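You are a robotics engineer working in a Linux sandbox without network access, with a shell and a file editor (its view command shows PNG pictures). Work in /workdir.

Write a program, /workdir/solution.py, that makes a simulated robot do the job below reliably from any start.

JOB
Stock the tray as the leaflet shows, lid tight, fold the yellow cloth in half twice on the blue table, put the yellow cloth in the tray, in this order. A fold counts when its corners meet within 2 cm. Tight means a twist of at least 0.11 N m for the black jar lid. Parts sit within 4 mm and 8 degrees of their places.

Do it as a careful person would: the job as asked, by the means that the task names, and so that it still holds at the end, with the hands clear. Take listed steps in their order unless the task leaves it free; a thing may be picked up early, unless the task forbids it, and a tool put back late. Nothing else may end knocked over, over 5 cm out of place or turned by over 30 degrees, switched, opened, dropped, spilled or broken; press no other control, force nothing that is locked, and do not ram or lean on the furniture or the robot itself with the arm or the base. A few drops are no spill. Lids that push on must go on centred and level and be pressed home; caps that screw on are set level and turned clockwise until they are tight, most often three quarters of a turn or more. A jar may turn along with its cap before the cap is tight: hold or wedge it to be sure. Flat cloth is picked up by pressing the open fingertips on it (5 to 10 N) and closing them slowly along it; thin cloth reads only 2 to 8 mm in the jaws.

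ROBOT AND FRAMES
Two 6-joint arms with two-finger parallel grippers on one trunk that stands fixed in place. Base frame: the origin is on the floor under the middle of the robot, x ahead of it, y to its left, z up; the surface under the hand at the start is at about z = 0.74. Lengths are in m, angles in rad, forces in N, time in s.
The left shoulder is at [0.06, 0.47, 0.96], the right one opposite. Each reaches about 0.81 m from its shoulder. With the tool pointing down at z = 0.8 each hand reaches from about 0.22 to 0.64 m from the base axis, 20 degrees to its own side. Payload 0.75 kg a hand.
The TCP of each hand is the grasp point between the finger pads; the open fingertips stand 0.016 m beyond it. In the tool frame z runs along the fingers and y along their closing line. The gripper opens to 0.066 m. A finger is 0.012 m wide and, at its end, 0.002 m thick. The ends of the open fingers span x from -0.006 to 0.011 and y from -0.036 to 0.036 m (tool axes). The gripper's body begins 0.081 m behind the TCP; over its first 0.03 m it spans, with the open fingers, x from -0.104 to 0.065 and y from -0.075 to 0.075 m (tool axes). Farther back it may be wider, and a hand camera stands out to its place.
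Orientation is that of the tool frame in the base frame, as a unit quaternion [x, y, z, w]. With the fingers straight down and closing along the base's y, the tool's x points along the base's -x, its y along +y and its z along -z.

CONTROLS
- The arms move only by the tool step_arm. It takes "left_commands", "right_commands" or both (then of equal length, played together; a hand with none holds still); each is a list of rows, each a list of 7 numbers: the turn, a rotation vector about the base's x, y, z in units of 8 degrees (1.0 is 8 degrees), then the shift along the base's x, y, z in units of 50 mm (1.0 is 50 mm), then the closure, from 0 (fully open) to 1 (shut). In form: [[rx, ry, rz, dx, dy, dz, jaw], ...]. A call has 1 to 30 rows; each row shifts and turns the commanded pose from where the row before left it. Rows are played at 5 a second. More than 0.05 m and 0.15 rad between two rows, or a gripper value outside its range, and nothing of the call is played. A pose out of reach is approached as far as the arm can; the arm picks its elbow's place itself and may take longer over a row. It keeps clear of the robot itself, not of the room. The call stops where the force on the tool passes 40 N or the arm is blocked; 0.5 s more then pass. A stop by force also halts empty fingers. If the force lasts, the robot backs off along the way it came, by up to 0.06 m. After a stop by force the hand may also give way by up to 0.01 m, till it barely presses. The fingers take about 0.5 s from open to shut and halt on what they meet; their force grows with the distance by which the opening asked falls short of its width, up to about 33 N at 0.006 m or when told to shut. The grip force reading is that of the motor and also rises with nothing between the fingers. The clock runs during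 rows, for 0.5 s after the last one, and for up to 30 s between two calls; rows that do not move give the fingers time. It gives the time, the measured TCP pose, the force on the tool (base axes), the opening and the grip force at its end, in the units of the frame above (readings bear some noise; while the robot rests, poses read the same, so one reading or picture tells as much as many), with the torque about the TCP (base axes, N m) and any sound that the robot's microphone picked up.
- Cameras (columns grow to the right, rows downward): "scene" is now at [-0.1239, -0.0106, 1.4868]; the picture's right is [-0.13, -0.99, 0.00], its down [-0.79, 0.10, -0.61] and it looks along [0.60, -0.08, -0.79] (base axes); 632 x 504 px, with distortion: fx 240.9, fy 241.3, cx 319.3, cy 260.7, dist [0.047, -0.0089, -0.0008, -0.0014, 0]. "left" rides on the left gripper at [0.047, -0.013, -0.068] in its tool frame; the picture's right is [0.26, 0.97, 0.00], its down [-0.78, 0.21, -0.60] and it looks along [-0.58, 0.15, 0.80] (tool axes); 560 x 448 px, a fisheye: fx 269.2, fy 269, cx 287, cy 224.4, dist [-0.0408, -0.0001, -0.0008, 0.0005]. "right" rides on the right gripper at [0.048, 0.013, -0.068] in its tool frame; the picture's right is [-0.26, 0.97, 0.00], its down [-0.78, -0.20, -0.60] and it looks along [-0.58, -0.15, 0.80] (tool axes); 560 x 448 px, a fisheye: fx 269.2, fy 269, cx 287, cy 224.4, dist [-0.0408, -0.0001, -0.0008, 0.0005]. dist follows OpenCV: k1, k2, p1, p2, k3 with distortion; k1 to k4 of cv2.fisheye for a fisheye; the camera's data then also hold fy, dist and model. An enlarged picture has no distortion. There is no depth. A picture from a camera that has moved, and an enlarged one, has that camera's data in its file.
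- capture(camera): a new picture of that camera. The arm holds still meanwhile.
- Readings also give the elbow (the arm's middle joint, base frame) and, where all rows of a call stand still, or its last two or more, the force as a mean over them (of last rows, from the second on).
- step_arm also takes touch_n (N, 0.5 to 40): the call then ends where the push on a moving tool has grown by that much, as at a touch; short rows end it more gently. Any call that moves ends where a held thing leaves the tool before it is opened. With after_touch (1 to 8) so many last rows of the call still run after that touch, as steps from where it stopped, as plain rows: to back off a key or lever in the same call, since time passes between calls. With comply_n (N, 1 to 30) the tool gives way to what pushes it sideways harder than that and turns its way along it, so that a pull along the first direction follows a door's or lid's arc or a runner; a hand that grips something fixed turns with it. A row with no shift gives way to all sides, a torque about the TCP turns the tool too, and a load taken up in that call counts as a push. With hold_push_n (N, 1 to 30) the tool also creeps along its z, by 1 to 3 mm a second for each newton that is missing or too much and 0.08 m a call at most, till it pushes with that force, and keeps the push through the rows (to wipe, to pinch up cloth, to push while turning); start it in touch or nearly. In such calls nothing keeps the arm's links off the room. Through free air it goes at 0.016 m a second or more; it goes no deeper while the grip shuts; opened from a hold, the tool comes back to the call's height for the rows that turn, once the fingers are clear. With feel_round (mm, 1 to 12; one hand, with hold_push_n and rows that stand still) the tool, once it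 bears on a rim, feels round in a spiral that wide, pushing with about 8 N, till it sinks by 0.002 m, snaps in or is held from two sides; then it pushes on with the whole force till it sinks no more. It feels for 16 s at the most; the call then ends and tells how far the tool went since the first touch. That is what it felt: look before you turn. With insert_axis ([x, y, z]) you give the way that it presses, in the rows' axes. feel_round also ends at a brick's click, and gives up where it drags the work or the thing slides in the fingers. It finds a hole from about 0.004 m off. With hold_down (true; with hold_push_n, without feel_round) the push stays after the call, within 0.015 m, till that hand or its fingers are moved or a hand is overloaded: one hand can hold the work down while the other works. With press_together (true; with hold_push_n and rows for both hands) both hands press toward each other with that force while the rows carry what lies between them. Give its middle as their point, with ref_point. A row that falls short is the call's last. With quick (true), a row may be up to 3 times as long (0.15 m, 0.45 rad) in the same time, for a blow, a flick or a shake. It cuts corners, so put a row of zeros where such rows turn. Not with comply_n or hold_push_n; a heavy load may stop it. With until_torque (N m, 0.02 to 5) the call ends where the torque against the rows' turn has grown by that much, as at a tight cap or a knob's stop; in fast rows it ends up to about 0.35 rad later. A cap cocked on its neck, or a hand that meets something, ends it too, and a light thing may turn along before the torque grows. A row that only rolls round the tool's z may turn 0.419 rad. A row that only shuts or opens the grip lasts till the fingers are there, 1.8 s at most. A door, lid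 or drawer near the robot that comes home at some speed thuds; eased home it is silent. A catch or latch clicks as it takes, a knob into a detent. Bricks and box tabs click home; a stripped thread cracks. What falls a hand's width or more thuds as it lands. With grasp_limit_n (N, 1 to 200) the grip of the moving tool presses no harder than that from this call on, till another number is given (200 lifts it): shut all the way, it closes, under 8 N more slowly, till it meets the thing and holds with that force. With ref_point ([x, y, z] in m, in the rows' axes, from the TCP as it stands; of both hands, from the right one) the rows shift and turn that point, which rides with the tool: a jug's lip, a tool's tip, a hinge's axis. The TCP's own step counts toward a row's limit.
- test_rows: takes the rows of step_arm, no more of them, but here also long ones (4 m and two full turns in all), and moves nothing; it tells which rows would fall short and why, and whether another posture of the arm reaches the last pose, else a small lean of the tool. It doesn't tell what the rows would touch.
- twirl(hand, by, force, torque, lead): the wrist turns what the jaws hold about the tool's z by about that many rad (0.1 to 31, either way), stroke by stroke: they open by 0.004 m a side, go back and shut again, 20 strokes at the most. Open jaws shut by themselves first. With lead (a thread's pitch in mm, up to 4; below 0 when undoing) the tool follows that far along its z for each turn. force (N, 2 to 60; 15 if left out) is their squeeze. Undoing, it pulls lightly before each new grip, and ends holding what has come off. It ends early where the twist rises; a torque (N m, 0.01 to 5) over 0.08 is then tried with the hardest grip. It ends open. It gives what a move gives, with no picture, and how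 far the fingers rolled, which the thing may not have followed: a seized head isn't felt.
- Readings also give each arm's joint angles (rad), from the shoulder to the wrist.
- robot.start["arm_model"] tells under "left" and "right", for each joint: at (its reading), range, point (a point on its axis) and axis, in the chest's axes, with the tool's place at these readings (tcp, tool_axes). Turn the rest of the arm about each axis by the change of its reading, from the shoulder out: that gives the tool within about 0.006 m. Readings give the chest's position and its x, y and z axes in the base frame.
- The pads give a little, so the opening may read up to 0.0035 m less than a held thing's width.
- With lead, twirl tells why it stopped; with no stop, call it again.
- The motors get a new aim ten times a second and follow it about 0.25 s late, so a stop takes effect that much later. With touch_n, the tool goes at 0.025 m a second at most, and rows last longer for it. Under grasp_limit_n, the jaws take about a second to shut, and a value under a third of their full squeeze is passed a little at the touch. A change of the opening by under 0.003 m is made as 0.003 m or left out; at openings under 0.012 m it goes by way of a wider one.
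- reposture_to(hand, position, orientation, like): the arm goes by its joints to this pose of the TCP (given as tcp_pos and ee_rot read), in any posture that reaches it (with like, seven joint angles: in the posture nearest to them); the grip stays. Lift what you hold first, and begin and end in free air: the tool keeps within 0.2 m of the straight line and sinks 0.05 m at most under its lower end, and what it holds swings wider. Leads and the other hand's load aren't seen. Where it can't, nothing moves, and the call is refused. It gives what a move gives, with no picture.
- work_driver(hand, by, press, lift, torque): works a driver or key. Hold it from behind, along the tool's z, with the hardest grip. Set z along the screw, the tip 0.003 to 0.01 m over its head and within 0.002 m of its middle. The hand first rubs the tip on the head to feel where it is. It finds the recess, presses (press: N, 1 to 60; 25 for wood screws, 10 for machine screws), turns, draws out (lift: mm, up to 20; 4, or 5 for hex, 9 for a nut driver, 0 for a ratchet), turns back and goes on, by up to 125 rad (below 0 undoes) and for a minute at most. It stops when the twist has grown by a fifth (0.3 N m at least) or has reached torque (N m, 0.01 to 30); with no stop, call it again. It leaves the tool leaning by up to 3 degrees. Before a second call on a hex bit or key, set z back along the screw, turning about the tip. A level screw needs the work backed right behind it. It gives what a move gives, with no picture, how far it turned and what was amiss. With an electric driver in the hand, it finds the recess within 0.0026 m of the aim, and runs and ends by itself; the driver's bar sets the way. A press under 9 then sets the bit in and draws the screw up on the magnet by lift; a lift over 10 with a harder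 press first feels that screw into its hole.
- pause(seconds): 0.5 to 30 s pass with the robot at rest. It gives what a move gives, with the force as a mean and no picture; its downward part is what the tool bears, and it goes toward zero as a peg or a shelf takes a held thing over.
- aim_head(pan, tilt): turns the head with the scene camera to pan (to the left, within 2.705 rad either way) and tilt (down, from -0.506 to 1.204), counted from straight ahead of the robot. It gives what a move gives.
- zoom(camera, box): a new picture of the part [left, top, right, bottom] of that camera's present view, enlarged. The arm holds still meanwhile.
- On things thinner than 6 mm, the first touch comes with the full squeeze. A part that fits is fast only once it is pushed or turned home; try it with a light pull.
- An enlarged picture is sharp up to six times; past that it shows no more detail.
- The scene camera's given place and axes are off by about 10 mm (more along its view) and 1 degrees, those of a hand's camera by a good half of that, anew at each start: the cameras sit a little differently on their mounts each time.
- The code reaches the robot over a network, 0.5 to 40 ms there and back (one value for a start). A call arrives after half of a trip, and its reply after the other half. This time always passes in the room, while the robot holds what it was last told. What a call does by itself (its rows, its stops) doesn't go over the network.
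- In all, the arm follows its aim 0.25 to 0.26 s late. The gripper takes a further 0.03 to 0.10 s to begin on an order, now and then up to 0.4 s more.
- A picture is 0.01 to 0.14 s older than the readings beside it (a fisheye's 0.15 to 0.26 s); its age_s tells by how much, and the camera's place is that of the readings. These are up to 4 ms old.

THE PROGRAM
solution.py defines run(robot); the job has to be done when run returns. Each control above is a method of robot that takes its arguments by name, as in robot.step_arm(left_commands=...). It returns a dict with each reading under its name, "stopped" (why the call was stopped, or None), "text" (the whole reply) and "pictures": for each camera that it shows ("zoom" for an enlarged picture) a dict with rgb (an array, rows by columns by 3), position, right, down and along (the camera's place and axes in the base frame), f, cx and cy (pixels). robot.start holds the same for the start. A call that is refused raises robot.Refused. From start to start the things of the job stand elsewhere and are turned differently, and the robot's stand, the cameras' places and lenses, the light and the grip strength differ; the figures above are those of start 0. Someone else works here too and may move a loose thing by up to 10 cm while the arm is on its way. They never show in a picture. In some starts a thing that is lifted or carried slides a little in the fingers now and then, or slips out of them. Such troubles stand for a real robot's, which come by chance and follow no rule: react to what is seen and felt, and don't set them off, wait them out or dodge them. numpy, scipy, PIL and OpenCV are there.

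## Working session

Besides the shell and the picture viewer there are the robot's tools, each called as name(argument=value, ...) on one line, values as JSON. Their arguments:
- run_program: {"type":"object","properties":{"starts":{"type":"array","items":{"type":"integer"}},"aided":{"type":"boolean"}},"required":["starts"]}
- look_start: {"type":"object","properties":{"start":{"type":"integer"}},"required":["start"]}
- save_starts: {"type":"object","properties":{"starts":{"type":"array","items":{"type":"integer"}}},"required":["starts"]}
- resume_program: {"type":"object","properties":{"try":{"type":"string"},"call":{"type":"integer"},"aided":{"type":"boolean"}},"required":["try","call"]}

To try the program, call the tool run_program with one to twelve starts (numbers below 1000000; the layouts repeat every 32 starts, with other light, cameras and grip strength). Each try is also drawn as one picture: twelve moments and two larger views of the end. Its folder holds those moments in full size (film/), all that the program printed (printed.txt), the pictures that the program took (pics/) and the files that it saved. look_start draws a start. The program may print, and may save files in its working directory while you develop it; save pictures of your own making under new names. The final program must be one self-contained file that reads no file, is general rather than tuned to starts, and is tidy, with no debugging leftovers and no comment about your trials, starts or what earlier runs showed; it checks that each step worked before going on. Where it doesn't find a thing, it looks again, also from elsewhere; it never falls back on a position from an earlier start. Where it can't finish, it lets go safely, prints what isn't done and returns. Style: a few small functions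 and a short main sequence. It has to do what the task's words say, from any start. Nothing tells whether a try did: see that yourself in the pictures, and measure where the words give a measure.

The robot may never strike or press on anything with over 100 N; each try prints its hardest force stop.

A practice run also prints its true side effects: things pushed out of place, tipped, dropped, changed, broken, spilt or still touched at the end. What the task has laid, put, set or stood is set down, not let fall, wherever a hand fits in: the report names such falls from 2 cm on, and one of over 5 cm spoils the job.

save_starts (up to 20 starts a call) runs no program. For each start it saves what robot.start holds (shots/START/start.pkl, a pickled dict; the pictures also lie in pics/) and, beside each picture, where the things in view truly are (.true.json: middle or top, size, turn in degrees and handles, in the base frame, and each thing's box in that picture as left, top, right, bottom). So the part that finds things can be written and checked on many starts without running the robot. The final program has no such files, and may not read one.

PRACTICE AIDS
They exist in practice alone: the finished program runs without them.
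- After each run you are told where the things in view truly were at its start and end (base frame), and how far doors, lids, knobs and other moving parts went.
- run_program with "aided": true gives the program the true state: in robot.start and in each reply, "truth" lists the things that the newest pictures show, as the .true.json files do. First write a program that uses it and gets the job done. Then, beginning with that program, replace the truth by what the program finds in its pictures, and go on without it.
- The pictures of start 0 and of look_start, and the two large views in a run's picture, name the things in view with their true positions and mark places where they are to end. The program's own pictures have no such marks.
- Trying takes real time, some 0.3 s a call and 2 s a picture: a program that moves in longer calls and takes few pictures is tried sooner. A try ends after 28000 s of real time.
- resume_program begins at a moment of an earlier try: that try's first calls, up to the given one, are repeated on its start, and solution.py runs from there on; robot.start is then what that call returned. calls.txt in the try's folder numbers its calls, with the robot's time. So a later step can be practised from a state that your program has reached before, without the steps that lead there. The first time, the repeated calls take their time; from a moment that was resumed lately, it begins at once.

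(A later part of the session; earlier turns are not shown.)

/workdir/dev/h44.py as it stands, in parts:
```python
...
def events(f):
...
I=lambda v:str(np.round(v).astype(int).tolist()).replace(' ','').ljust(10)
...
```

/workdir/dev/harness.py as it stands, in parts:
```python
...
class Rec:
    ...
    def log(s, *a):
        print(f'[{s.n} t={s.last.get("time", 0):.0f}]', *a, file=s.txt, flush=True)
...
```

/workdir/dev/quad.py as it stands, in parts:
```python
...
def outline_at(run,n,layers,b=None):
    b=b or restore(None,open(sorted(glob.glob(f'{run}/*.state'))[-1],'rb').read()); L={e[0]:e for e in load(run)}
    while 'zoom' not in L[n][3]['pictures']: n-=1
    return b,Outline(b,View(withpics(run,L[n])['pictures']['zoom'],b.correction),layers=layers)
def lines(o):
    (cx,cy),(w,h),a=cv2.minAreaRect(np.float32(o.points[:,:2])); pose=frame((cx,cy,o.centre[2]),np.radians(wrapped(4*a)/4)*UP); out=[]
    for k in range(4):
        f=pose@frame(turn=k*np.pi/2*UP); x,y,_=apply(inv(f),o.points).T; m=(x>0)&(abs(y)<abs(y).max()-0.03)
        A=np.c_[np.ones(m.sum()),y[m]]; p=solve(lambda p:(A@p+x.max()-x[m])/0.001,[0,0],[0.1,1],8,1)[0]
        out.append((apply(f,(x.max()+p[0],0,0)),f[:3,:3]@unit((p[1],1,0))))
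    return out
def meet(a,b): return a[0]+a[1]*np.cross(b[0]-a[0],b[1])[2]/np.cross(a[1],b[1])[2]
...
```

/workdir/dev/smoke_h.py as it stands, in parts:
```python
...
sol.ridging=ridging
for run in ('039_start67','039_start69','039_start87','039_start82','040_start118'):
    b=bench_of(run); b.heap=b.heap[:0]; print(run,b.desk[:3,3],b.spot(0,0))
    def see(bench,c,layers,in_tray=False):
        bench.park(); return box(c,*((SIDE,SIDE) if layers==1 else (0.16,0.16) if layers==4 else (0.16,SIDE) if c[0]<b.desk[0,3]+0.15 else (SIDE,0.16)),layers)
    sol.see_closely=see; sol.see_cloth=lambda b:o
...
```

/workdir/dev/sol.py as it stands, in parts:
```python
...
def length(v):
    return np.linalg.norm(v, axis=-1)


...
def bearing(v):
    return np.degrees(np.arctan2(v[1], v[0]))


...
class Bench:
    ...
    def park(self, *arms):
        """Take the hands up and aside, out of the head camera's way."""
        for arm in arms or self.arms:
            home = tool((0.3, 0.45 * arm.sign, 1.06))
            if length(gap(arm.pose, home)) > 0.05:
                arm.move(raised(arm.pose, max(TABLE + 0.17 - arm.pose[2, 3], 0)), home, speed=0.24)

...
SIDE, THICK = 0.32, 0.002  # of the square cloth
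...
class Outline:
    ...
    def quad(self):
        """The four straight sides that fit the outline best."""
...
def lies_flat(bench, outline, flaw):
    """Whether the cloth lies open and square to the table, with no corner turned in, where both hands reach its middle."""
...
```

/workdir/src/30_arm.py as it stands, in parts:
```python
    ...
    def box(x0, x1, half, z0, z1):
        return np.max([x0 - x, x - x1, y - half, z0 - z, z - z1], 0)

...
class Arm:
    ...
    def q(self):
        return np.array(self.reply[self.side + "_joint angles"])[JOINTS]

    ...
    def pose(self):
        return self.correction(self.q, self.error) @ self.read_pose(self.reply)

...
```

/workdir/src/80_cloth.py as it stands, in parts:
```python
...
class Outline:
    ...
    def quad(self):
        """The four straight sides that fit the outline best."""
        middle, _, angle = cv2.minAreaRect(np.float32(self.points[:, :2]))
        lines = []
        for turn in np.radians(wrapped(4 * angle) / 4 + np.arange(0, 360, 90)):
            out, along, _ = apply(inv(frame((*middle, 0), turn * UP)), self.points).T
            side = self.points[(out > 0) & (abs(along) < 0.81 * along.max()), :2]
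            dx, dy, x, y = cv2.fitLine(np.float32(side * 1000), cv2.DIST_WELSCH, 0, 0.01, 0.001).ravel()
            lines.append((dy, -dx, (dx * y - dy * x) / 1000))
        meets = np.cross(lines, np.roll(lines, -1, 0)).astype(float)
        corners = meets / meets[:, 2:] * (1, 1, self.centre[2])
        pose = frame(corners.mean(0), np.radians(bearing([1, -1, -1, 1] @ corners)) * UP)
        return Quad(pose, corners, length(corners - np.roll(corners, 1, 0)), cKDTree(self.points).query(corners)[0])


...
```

```bash
cd /workdir; ls runs/*_start118/*.state runs/*start54*/*.state 2>/dev/null | head; python3 - <<'E'
import re
s=open('dev/smoke_h.py').read()
s=s.replace("bench.park(); return box(c,*((SIDE,SIDE) if layers==1 else (0.16,0.16) if layers==4 else (0.16,SIDE) if c[0]<b.desk[0,3]+0.15 else (SIDE,0.16)),layers)",
"bench.park(); o=box(c,*((SIDE,SIDE) if layers==1 else (0.16,0.16) if layers==4 else (0.16,SIDE) if c[0]<b.desk[0,3]+0.15 else (SIDE,0.16)),layers); o.points[:,2]+=0.006*in_tray; o.centre[2]+=0.006*in_tray; return o")
s=s.replace(",'040_start118'",",'044_start118'")
open('dev/smoke_h.py','w').write(s)
E
ls runs | tail -14; python3 dev/smoke_h.py
```

```text
runs/040_start118/0120_lid.state
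runs/042_start118/0046_step.state
runs/042_start118/0136_lid.state
runs/042_start118/0271_cloth.state
runs/042_start118/0573_turned.state
runs/042_start118/0625_fold2.state
043_start185
043_start186
044_start194
044_start196
044_start197
044_start200
044_start202
044_start204
044_start206
044_start27
044_start28
044_start29
044_start30
044_start31
039_start67 [0.25 0.   0.74] [ 0.25   -0.1483  0.74  ]
   flat left rows 75 ik True stretch 0.579 limits 0.18 q4 0.61 clear 0.030 at [0.293 0.207 0.753]
   flat right rows 76 ik True stretch 0.585 limits 0.10 q4 0.79 clear 0.032 at [ 0.295 -0.063  0.75 ]
   flat True [0.0185 0.0154 0.022 ]
      lean left -8
      lean right -8
   fold1 left rows 119 ik True stretch 0.579 limits 0.20 q4 0.66 clear 0.046 at [0.22  0.201 0.823]
   fold1 right rows 130 ik True stretch 0.588 limits 0.08 q4 0.79 clear 0.043 at [ 0.22  -0.081  0.821]
   turn left rows 79 ik True stretch 0.580 limits 0.13 q4 0.79 clear 0.050 at [0.558 0.08  0.783]
   turn right rows 86 ik True stretch 0.581 limits 0.15 q4 0.95 clear 0.020 at [ 0.312 -0.041  0.765]
      lean left -18
      lean right -18
   fold2 left rows 109 ik True stretch 0.538 limits 0.38 q4 0.60 clear 0.037 at [0.219 0.065 0.838]
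   fold2 right rows 108 ik True stretch 0.584 limits 0.14 q4 0.59 clear 0.031 at [0.433 0.004 0.763]
      lean left 0
   unfold left rows 119 ik True stretch 0.586 limits 0.12 q4 0.82 clear 0.063 at [0.323 0.036 0.769]
   unfold right rows 2 ik True stretch 0.387 limits 0.56 q4 1.50 clear 0.250 at [ 0.293 -0.454  1.042]
   stow left rows 2 ik True stretch 0.387 limits 0.55 q4 1.52 clear 0.254 at [0.294 0.452 1.042]
   stow right rows 105 ik True stretch 0.590 limits 0.04 q4 0.41 clear -0.000 at [ 0.402 -0.333  0.756]
      lean right 0
   take left rows 13 ik True stretch 0.481 limits 0.16 q4 1.61 clear 0.273 at [0.304 0.449 1.057]
   take right rows 100 ik True stretch 0.572 limits 0.20 q4 0.77 clear 0.010 at [ 0.409 -0.279  0.772]
039_start69 [0.25 0.   0.74] [ 0.25   -0.0465  0.74  ]
   flat left rows 76 ik True stretch 0.566 limits 0.26 q4 0.44 clear 0.029 at [0.291 0.308 0.755]
   flat right rows 77 ik True stretch 0.593 limits 0.01 q4 0.35 clear 0.017 at [0.567 0.036 0.794]
   flat True [0.0069 0.0214 0.0321]
      lean left -8
      lean right -18
   fold1 left rows 123 ik True stretch 0.566 limits 0.32 q4 0.59 clear 0.047 at [0.22  0.294 0.825]
   fold1 right rows 128 ik True stretch 0.584 limits 0.08 q4 0.50 clear 0.037 at [0.219 0.01  0.818]
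   turn left rows 78 ik True stretch 0.572 limits 0.15 q4 0.70 clear 0.045 at [0.558 0.083 0.766]
   turn right rows 86 ik True stretch 0.590 limits 0.06 q4 0.87 clear 0.020 at [0.322 0.035 0.765]
      lean left -18
      lean right -18
   fold2 left rows 114 ik True stretch 0.534 limits 0.48 q4 0.49 clear 0.038 at [0.22  0.143 0.821]
   fold2 right rows 113 ik True stretch 0.583 limits 0.14 q4 0.70 clear 0.037 at [0.219 0.015 0.818]
      lean left 0
   unfold left rows 116 ik True stretch 0.570 limits 0.24 q4 0.84 clear 0.061 at [0.321 0.122 0.794]
   unfold right rows 2 ik True stretch 0.387 limits 0.58 q4 1.46 clear 0.248 at [ 0.294 -0.454  1.039]
   stow left rows 2 ik True stretch 0.387 limits 0.57 q4 1.51 clear 0.256 at [0.294 0.451 1.044]
   stow right rows 109 ik True stretch 0.582 limits 0.05 q4 0.55 clear 0.004 at [ 0.41  -0.227  0.767]
      lean right 0
   take left rows 13 ik True stretch 0.480 limits 0.19 q4 1.58 clear 0.273 at [0.304 0.449 1.057]
   take right rows 97 ik True stretch 0.572 limits 0.13 q4 0.57 clear 0.007 at [ 0.411 -0.176  0.77 ]
039_start87 [0.3  0.   0.74] [ 0.3    -0.1018  0.74  ]
   flat left rows 76 ik True stretch 0.577 limits 0.15 q4 0.61 clear 0.048 at [0.639 0.248 0.798]
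   flat right rows 77 ik True stretch 0.593 limits -0.01 q4 0.25 clear 0.014 at [ 0.624 -0.019  0.784]
   flat True [0.0114 0.0201 0.0271]
      lean left -8
      lean right -18
   fold1 left rows 128 ik True stretch 0.577 limits 0.20 q4 0.68 clear 0.056 at [0.309 0.238 0.819]
   fold1 right rows 137 ik True stretch 0.584 limits 0.09 q4 0.39 clear 0.044 at [ 0.489 -0.027  0.761]
   turn left rows 80 ik True stretch 0.577 limits 0.07 q4 0.55 clear 0.035 at [0.602 0.038 0.769]
   turn right rows 87 ik True stretch 0.589 limits 0.05 q4 0.81 clear 0.041 at [ 0.374 -0.022  0.762]
      lean left -18
      lean right -26
   fold2 left rows 105 ik True stretch 0.573 limits 0.23 q4 0.63 clear 0.049 at [0.308 0.084 0.815]
   fold2 right rows 114 ik True stretch 0.584 limits 0.09 q4 0.50 clear 0.025 at [0.483 0.002 0.763]
      lean left 0
   unfold left rows 116 ik True stretch 0.589 limits 0.03 q4 0.99 clear 0.066 at [0.602 0.275 0.797]
   unfold right rows 2 ik True stretch 0.387 limits 0.59 q4 1.46 clear 0.250 at [ 0.293 -0.453  1.039]
   stow left rows 2 ik True stretch 0.387 limits 0.55 q4 1.51 clear 0.252 at [0.294 0.451 1.04 ]
   stow right rows 106 ik True stretch 0.589 limits 0.04 q4 0.56 clear 0.005 at [ 0.467 -0.282  0.768]
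      lean right 0
   take left rows 13 ik True stretch 0.480 limits 0.17 q4 1.60 clear 0.273 at [0.304 0.448 1.057]
   take right rows 96 ik True stretch 0.574 limits 0.13 q4 0.64 clear 0.007 at [ 0.468 -0.23   0.769]
039_start82 [0.25 0.   0.74] [ 0.25  -0.195  0.74 ]
   flat left rows 76 ik True stretch 0.573 limits 0.19 q4 0.67 clear 0.031 at [0.294 0.161 0.752]
   flat right rows 77 ik True stretch 0.577 limits 0.11 q4 0.78 clear 0.030 at [ 0.293 -0.109  0.75 ]
   flat True [ 0.0183 -0.0016  0.0221]
      lean left -8
      lean right -8
   fold1 left rows 119 ik True stretch 0.573 limits 0.26 q4 0.63 clear 0.046 at [0.22  0.201 0.823]
   fold1 right rows 131 ik True stretch 0.588 limits 0.06 q4 0.78 clear 0.043 at [ 0.22  -0.081  0.82 ]
   turn left rows 79 ik True stretch 0.579 limits 0.12 q4 0.77 clear 0.052 at [0.554 0.036 0.77 ]
   turn right rows 86 ik True stretch 0.581 limits 0.14 q4 0.95 clear 0.020 at [ 0.312 -0.042  0.764]
      lean left -18
      lean right -18
   fold2 left rows 116 ik True stretch 0.538 limits 0.37 q4 0.57 clear 0.037 at [0.219 0.064 0.837]
   fold2 right rows 108 ik True stretch 0.583 limits 0.12 q4 0.59 clear 0.037 at [ 0.219 -0.065  0.836]
      lean left 0
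   unfold left rows 118 ik True stretch 0.586 limits 0.10 q4 0.81 clear 0.063 at [0.324 0.034 0.817]
   unfold right rows 2 ik True stretch 0.387 limits 0.57 q4 1.50 clear 0.250 at [ 0.293 -0.454  1.042]
   stow left rows 2 ik True stretch 0.387 limits 0.57 q4 1.49 clear 0.253 at [0.294 0.452 1.041]
   stow right rows 107 ik True stretch 0.590 limits 0.03 q4 0.38 clear -0.001 at [ 0.41  -0.38   0.755]
      lean right 0
   take left rows 13 ik True stretch 0.480 limits 0.19 q4 1.58 clear 0.273 at [0.304 0.449 1.057]
   take right rows 94 ik True stretch 0.581 limits 0.16 q4 0.74 clear 0.010 at [ 0.417 -0.325  0.772]Traceback (most recent call last):
  File "/workdir/dev/smoke_h.py", line 10, in <module>
    b=bench_of(run); b.heap=b.heap[:0]; print(run,b.desk[:3,3],b.spot(0,0))
  File "/workdir/dev/dummy.py", line 23, in bench_of
    d=Dummy(); b=restore(d,open(sorted(glob.glob(f'/workdir/runs/{run}/*_{name}.state'))[0],'rb').read()); d.attach(b); return b
                                ~~~~~~~~~~~~~~~~~~~~~~~~~~~~~~~~~~~~~~~~~~~~~~~~~~~~~~~~^^^
IndexError: list index out of range
```

```bash
cd /workdir; cat dev/quad.py dev/replay.py dev/h44.py; ls runs/044_start194 | head -50
```

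```text
from replay import *
from h44 import events,I
import re
def outline_at(run,n,layers,b=None):
    b=b or restore(None,open(sorted(glob.glob(f'{run}/*.state'))[-1],'rb').read()); L={e[0]:e for e in load(run)}
    while 'zoom' not in L[n][3]['pictures']: n-=1
    return b,Outline(b,View(withpics(run,L[n])['pictures']['zoom'],b.correction),layers=layers)
def lines(o):
    (cx,cy),(w,h),a=cv2.minAreaRect(np.float32(o.points[:,:2])); pose=frame((cx,cy,o.centre[2]),np.radians(wrapped(4*a)/4)*UP); out=[]
    for k in range(4):
        f=pose@frame(turn=k*np.pi/2*UP); x,y,_=apply(inv(f),o.points).T; m=(x>0)&(abs(y)<abs(y).max()-0.03)
        A=np.c_[np.ones(m.sum()),y[m]]; p=solve(lambda p:(A@p+x.max()-x[m])/0.001,[0,0],[0.1,1],8,1)[0]
        out.append((apply(f,(x.max()+p[0],0,0)),f[:3,:3]@unit((p[1],1,0))))
    return out
def meet(a,b): return a[0]+a[1]*np.cross(b[0]-a[0],b[1])[2]/np.cross(a[1],b[1])[2]
if __name__=='__main__':
  imgs=[]; name=sys.argv[2]; layers=int(name[-1])
  for run in sorted(glob.glob(f'runs/{sys.argv[1]}_start*')):
    E=events(run+'/log.txt'); N=[e[0] for e in E]
    if name not in N: continue
    i=max(i for i,x in enumerate(N) if x==name); b,o=outline_at(run,E[i][3],layers); t=np.array([a[1] for a in E[i+1][2]]); yaw=bearing(t[0]-t[1])-90
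    l=lines(o); c=np.array([meet(l[k],l[(k+1)%4]) for k in range(4)]) # far-left, near-left, near-right, far-right
    print(run[14:].ljust(4),'far,left,near,right angle',[round(wrapped(bearing(x[1])-90-90*k-yaw),1) for k,x in enumerate(l)],'sides',I(1000*length(c-np.roll(c,1,0))).ljust(18),'tip-mid',I(1000*(t-[(c[0]+c[1])/2,(c[2]+c[3])/2])@towards(yaw)),'miss',I(1000*cKDTree(o.points).query(c)[0]))
    f=frame(level(t.mean(0),0.002*layers),np.radians(yaw)*UP); g=apply(f,plane_grid((-0.19,-0.19),(0.19,0.19),0.001,0)[::-1,::-1]); img=np.uint8(sample(o.view.rgb,o.view.project(g))).copy()
    px=lambda p:tuple(int(round(189-1000*v)) for v in apply(inv(f),p)[1::-1])
    for k in range(4): cv2.line(img,px(c[k]),px(c[k-1]),(255,0,255),1); cv2.circle(img,px(E[i][1][k]/1000),2,(0,255,0),-1)
    for p in t: cv2.circle(img,px(p),2,(255,0,0),-1)
    cv2.putText(img,run[14:],(150,120),0,0.8,(0,0,0),2); imgs.append(img)
  save('/tmp/m.png',*imgs,cols=4)
import sys; sys.path.insert(0,'/workdir/dev')
import numpy as np, pickle, cv2, glob, os
import sol
from sol import *
def load(run):
    out=[]
    with open(f'{run}/log.pkl','rb') as f:
        while True:
            try: out.append(pickle.load(f))
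            except EOFError: return out
def withpics(run,entry):
    n,name,kw,r=entry; r=dict(r); r['pictures']={k:dict(v,rgb=cv2.imread(f'{run}/p{n:04d}_{k}.png')[...,::-1].copy()) for k,v in r['pictures'].items()}
    return r
class Replay:
    """gives back the logged replies in order, whatever is asked"""
    class Refused(Exception): pass
    def __init__(s,run):
        s.run=run; s.log=load(run); s.start=withpics(run,s.log[0]); s.n=0
    def __getattr__(s,name):
        def call(**kw):
            while True:
                s.n+=1
                if s.log[s.n][1]==name or name=='step_arm': break
            if s.log[s.n][1]!=name: s.n-=1; return s.last
            r=withpics(s.run,s.log[s.n])
            if name=='step_arm':
                while s.log[s.n+1][1]=='step_arm' and False: s.n+=1
                s.last=r
            return r
        return call
def truths(log):
    t={}
    for n,name,kw,r in log:
        for x in r.get('truth') or []: t[x['name']]=x
    return t
def dots(view,pts,col=(255,0,0),scale=2,img=None):
    if img is None: img=cv2.resize(np.uint8(view.rgb),None,fx=scale,fy=scale,interpolation=cv2.INTER_CUBIC)
    for u in (view.project(pts).reshape(-1,2)+0.5)*scale-0.5:
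        if abs(u).max()<1e4: cv2.circle(img,(int(u[0]*16),int(u[1]*16)),16,col,-1,cv2.LINE_AA,4)
    return img
def save(name,*imgs,cols=None):
    cols=cols or len(imgs); h=max(i.shape[0] for i in imgs); w=max(i.shape[1] for i in imgs); rows=-(-len(imgs)//cols)
    out=np.zeros((h*rows,w*cols,3),np.uint8)
    for k,i in enumerate(imgs):
        i=np.uint8(np.clip(i,0,255)); i=i if i.ndim==3 else np.dstack([i]*3)
        out[k//cols*h:k//cols*h+i.shape[0],k%cols*w:k%cols*w+i.shape[1]]=i
    cv2.imwrite(name,out[...,::-1])
def hand_views(run,side,arm,upto=10**9):
    log=load(run); out=[]; last=log[0][3]
    for e in log[1:]:
        if e[0]>upto: break
        if e[1]=='step_arm': last=e[3]
        if e[1] in('capture','zoom') and e[2]['camera']==side:
            arm.reply=last; p=list(withpics(run,e)['pictures'].values())[0]
            v=View(p,arm.camera_correction(arm.q,arm.error),arm.pose,arm.width); v.q=arm.q; v.n=e[0]; out.append(v)
    return out
def recal(run,upto=44):
    rb=Replay(run); b=Bench(rb)
    rb.n=[e[0] for e in rb.log if e[1]=='aim_head'][0]-1
    b.find_tray()
    views=[(a,v) for a in b.arms for v in hand_views(run,a.side,a,upto)[:6]]
    b.fit(views); b.views=views
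    return b
import re,sys,glob,numpy as np
np.set_printoptions(suppress=True,linewidth=220)
def events(f):
    out=[]
    for l in open(f):
        n=int(l[1:].split()[0]) if l.startswith('[') else 0
        m=re.search(r'\] state (\w+) (\[\[.*?\]\]) (\[.*\])',l)
        if m: out.append((m[1],np.array(eval(m[2]))*1000,eval(m[3].replace('np.float64','')),n))
        m=re.search(r'\] snap (\w+) \((\[\[.*?\]\]), ([0-9.]+)\)',l)
        if m: out.append((m[1],np.array(eval(m[2]))*1000,None,n))
    return out
I=lambda v:str(np.round(v).astype(int).tolist()).replace(' ','').ljust(10)
if __name__=='__main__':
 for f in sorted(glob.glob(f'runs/{sys.argv[1]}_start*/log.txt')):
  E=events(f); txt=open(f).read(); print(f.split('/')[1],re.search(r'variant (.*)',txt)[1][14:], re.findall(r'\] trouble (.*)',txt))
  for i,e in enumerate(E):
    if e[0]=='fold1':
        c=e[1]; o=np.argsort(c[:,1])[::-1]; l,r=sorted(o[:2],key=lambda k:c[k,2]),sorted(o[2:],key=lambda k:c[k,2]); print('   fold1 top-bottom L',I((c[l[1]]-c[l[0]])[:2]),'R',I((c[r[1]]-c[r[0]])[:2]))
    if not e[0].startswith('flat'): continue
    c=e[1]; o=np.argsort(c[:,0]); near,far=o[:2],o[2:]
    if e[0]=='flat1': near,far=near[np.argsort(-c[near,1])],far[np.argsort(-c[far,1])]
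    else: near,far=near[np.argsort(c[near,2])],far[np.argsort(c[far,2])]
    print('  ',e[0],'len',I(c[far,0]-c[near,0]),'' if e[0]=='flat1' else 'B-A near '+I((c[near[1]]-c[near[0]])[:2])+' far '+I((c[far[1]]-c[far[0]])[:2]))
    for s in E[i+1:]:
        d=s[1]
        if s[0] in('down','closed','risen'):
            t=np.array([a[1] for a in s[2]])*1000; tt=t if e[0]=='flat1' else t[[0,0]]
            print('      ',s[0].ljust(7),'pred',I(d[near,0]+d[far,0]-2*tt[:,0]),'moved',I(d[near,0]-c[near,0]),I(d[far,0]-c[far,0]),'lat',I(d[near,1]-d[far,1]),'w',[round(a[2]*1000,1) for a in s[2]] if s[0]!='down' else [a[3] for a in s[2]])
        elif s[0] in('hang','drawn','low','fold1','fold2','stow1','end'):
            g=d[near]-d[far]
            if s[0]=='end': g=np.c_[-g[:,1],g[:,0],g[:,2]]
            print('      ',s[0].ljust(7),I(g[0]),I(g[1]),'' if e[0]=='flat1' else 'worst %d'%max(np.linalg.norm((d[a]-d[b])[:2]) for a in range(4) for b in range(a)))
            if s[0] in('fold1','end'): break
        else: break
0074_cloth.state
0075_snap.png
0094_snap.png
0115_snap.png
0138_snap.png
0167_edge.state
0176_snap.png
0203_snap.png
0205_snap.png
0209_snap.png
0214_snap.png
0232_snap.png
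0232_turned.state
0233_snap.png
0261_snap.png
0263_snap.png
0267_snap.png
0271_snap.png
0276_fold2.state
0276_snap.png
0291_snap.png
0297_snap.png
calls.txt
film
film.png
log.pkl
log.txt
p0000_left.png
p0000_right.png
p0000_scene.png
p0004_scene.png
p0005_zoom.png
p0008_left.png
p0011_left.png
p0014_left.png
p0017_left.png
p0020_left.png
p0023_left.png
p0027_right.png
p0030_right.png
p0033_right.png
p0036_right.png
p0039_right.png
p0042_right.png
p0044_scene.png
p0045_zoom.png
p0046_zoom.png
p0047_zoom.png
p0075_zoom.png
p0076_zoom.png
```

```bash
cd /workdir; python3 build.py exp/h2.py; cat > dev/quad3.py <<'E'
from quad import *
import time
for name,layers in (('flat1',1),('flat2',2),('fold2',4)):
  for run in sorted(glob.glob(f'runs/044_start*')):
    E=events(run+'/log.txt'); N=[e[0] for e in E]
    if name not in N: continue
    i=max(i for i,x in enumerate(N) if x==name); b,o=outline_at(run,E[i][3],layers)
    l=lines(o); c=np.array([meet(l[k],l[(k+1)%4]) for k in range(4)]); t=time.time(); q=o.quad()
    print(name,run[14:],I(1000*q.sides),I(1000*q.flaws),'diff',I(1000*length(q.corners-c)),round(bearing(q.pose[:3,0]),1),round(time.time()-t,3), lies_flat(b,o,0.014) if layers==1 else '')
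E
python3 dev/quad3.py
```

```text
flat1 194 [318,324,317,314] [11,11,5,2] diff [1,0,0,0]  2.3 0.003 True
flat1 196 [310,318,319,314] [1,14,7,6] diff [0,0,0,1]  1.5 0.003 True
flat1 206 [317,316,317,318] [2,12,2,5] diff [0,0,0,0]  2.3 0.002 True
flat1 27 [317,319,317,316] [0,12,5,1] diff [0,0,0,0]  1.5 0.002 True
flat1 28 [318,317,317,319] [1,13,9,0] diff [0,0,0,0]  2.6 0.002 True
flat1 29 [316,316,316,319] [3,14,3,15] diff [0,0,0,0]  3.0 0.002 False
flat1 30 [316,318,317,320] [2,10,4,1] diff [0,0,0,0]  2.2 0.002 True
flat1 31 [319,318,317,323] [8,3,22,11] diff [0,0,0,1]  2.6 0.003 False
flat2 194 [156,321,157,319] [5,6,1,0]  diff [1,0,0,1]  3.4 0.002 
flat2 196 [154,319,159,320] [8,6,1,2]  diff [2,0,0,9]  2.3 0.002 
flat2 200 [156,324,156,319] [0,0,3,1]  diff [2,0,0,2]  3.1 0.002 
flat2 202 [157,316,156,321] [1,1,5,3]  diff [0,1,1,1]  3.0 0.002 
flat2 204 [159,313,151,323] [4,6,4,2]  diff [0,2,1,1]  1.4 0.002 
flat2 206 [159,317,156,318] [11,4,3,1] diff [1,0,0,0]  1.7 0.001 
flat2 27 [158,314,154,321] [5,2,3,3]  diff [7,0,0,3]  3.5 0.002 
flat2 28 [141,316,163,321] [5,5,4,1]  diff [22,0,0,8] 6.7 0.003 
flat2 29 [158,316,156,319] [3,11,6,0] diff [1,0,0,0]  1.1 0.002 
flat2 30 [159,317,156,319] [10,2,1,1] diff [0,1,1,1]  2.3 0.002 
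flat2 31 [152,326,160,322] [6,7,2,0]  diff [1,0,0,0]  1.1 0.002 
fold2 194 [148,186,177,173] [6,32,14,4] diff [11,38,9,7] 12.4 0.005 
fold2 196 [158,158,177,175] [3,8,21,5] diff [1,1,1,1]  -0.8 0.002 
fold2 200 [156,166,159,165] [1,6,3,2]  diff [2,0,1,1]  -2.8 0.001 
fold2 202 [177,159,156,176] [11,2,16,10] diff [11,71,25,9] 5.4 0.006 
fold2 204 [157,168,157,163] [0,10,4,4] diff [0,0,1,0]  -0.6 0.001 
fold2 206 [157,164,164,167] [0,3,11,1] diff [0,0,0,1]  -0.5 0.001 
fold2 27 [156,164,160,164] [1,8,5,2]  diff [4,2,0,3]  -7.1 0.001 
fold2 28 [157,189,162,164] [7,8,9,1]  diff [2,0,0,1]  -1.9 0.002 
fold2 29 [154,178,171,159] [0,27,3,0] diff [2,1,0,1]  -2.8 0.002 
fold2 30 [155,166,161,162] [0,9,8,3]  diff [1,1,0,1]  -2.1 0.001 
fold2 31 [155,167,183,162] [1,19,7,8] diff [0,1,0,1]  1.5 0.002 
```

```bash
cd /workdir; sed -i 's/side = self.points\[(out > 0) & (abs(along) < 0.81 \* along.max()), :2\]/side = self.points[(out > out.max() - 0.04) \& (abs(along) < 0.8 * along.max()), :2]/' src/80_cloth.py; grep -n "side = self.points" src/80_cloth.py; python3 build.py exp/h2.py; python3 dev/quad3.py | grep -v flat1
```

```text
109:            side = self.points[(out > out.max() - 0.04) & (abs(along) < 0.8 * along.max()), :2]
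flat2 194 [156,320,158,319] [5,6,1,0]  diff [1,0,0,1]  3.4 0.002 
flat2 196 [154,319,159,320] [8,6,1,2]  diff [2,0,0,9]  2.2 0.002 
flat2 200 [156,324,156,319] [0,0,3,1]  diff [2,0,0,2]  3.0 0.002 
flat2 202 [157,316,156,322] [1,1,5,3]  diff [0,1,1,1]  3.0 0.002 
flat2 204 [160,314,150,322] [4,6,4,2]  diff [0,1,1,1]  1.4 0.002 
flat2 206 [159,318,156,317] [11,4,3,1] diff [0,0,0,0]  1.7 0.002 
flat2 27 [158,314,154,321] [5,1,3,3]  diff [7,0,0,3]  3.5 0.002 
flat2 28 [141,319,163,321] [6,5,4,0]  diff [19,0,0,7] 6.7 0.003 
flat2 29 [158,316,156,320] [3,10,7,0] diff [0,0,0,0]  1.1 0.002 
flat2 30 [159,317,156,319] [10,2,1,1] diff [0,1,1,0]  2.3 0.002 
flat2 31 [152,325,160,322] [6,7,2,0]  diff [1,0,0,1]  1.1 0.002 
fold2 194 [146,212,186,164] [3,50,8,2] diff [5,19,2,5] 10.4 0.004 
fold2 196 [158,158,177,175] [3,8,21,5] diff [1,1,1,1]  -0.8 0.001 
fold2 200 [156,166,159,165] [0,6,3,2]  diff [2,0,0,1]  -2.8 0.002 
fold2 202 [162,156,183,178] [3,6,21,5] diff [2,68,23,3] 4.1 0.004 
fold2 204 [157,168,157,163] [1,10,4,4] diff [0,0,1,0]  -0.7 0.001 
fold2 206 [157,165,164,167] [0,3,11,1] diff [0,0,0,1]  -0.4 0.001 
fold2 27 [156,162,160,165] [2,8,5,3]  diff [3,2,0,2]  -7.1 0.001 
fold2 28 [157,189,162,164] [7,8,8,1]  diff [1,0,1,1]  -1.9 0.001 
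fold2 29 [154,178,171,159] [0,27,3,0] diff [2,1,0,1]  -2.9 0.002 
fold2 30 [155,167,161,162] [0,10,7,3] diff [1,1,0,1]  -2.1 0.001 
fold2 31 [155,167,183,163] [1,19,6,9] diff [0,1,0,0]  1.5 0.002 
```

```bash
cd /workdir; python3 build.py exp/h2.py && python3 -c "import ast;ast.parse(open('solution.py').read())" && tail -5 solution.py
```

```text
            unfold(b,bool(stowed))
        except Trouble as e:
            print(e); trace('trouble',e); snap(b,'trouble'); put_down(b)
            if robot.last['time']>760: return
        except robot.Refused as e: print(e); trace('refused',e); return
```

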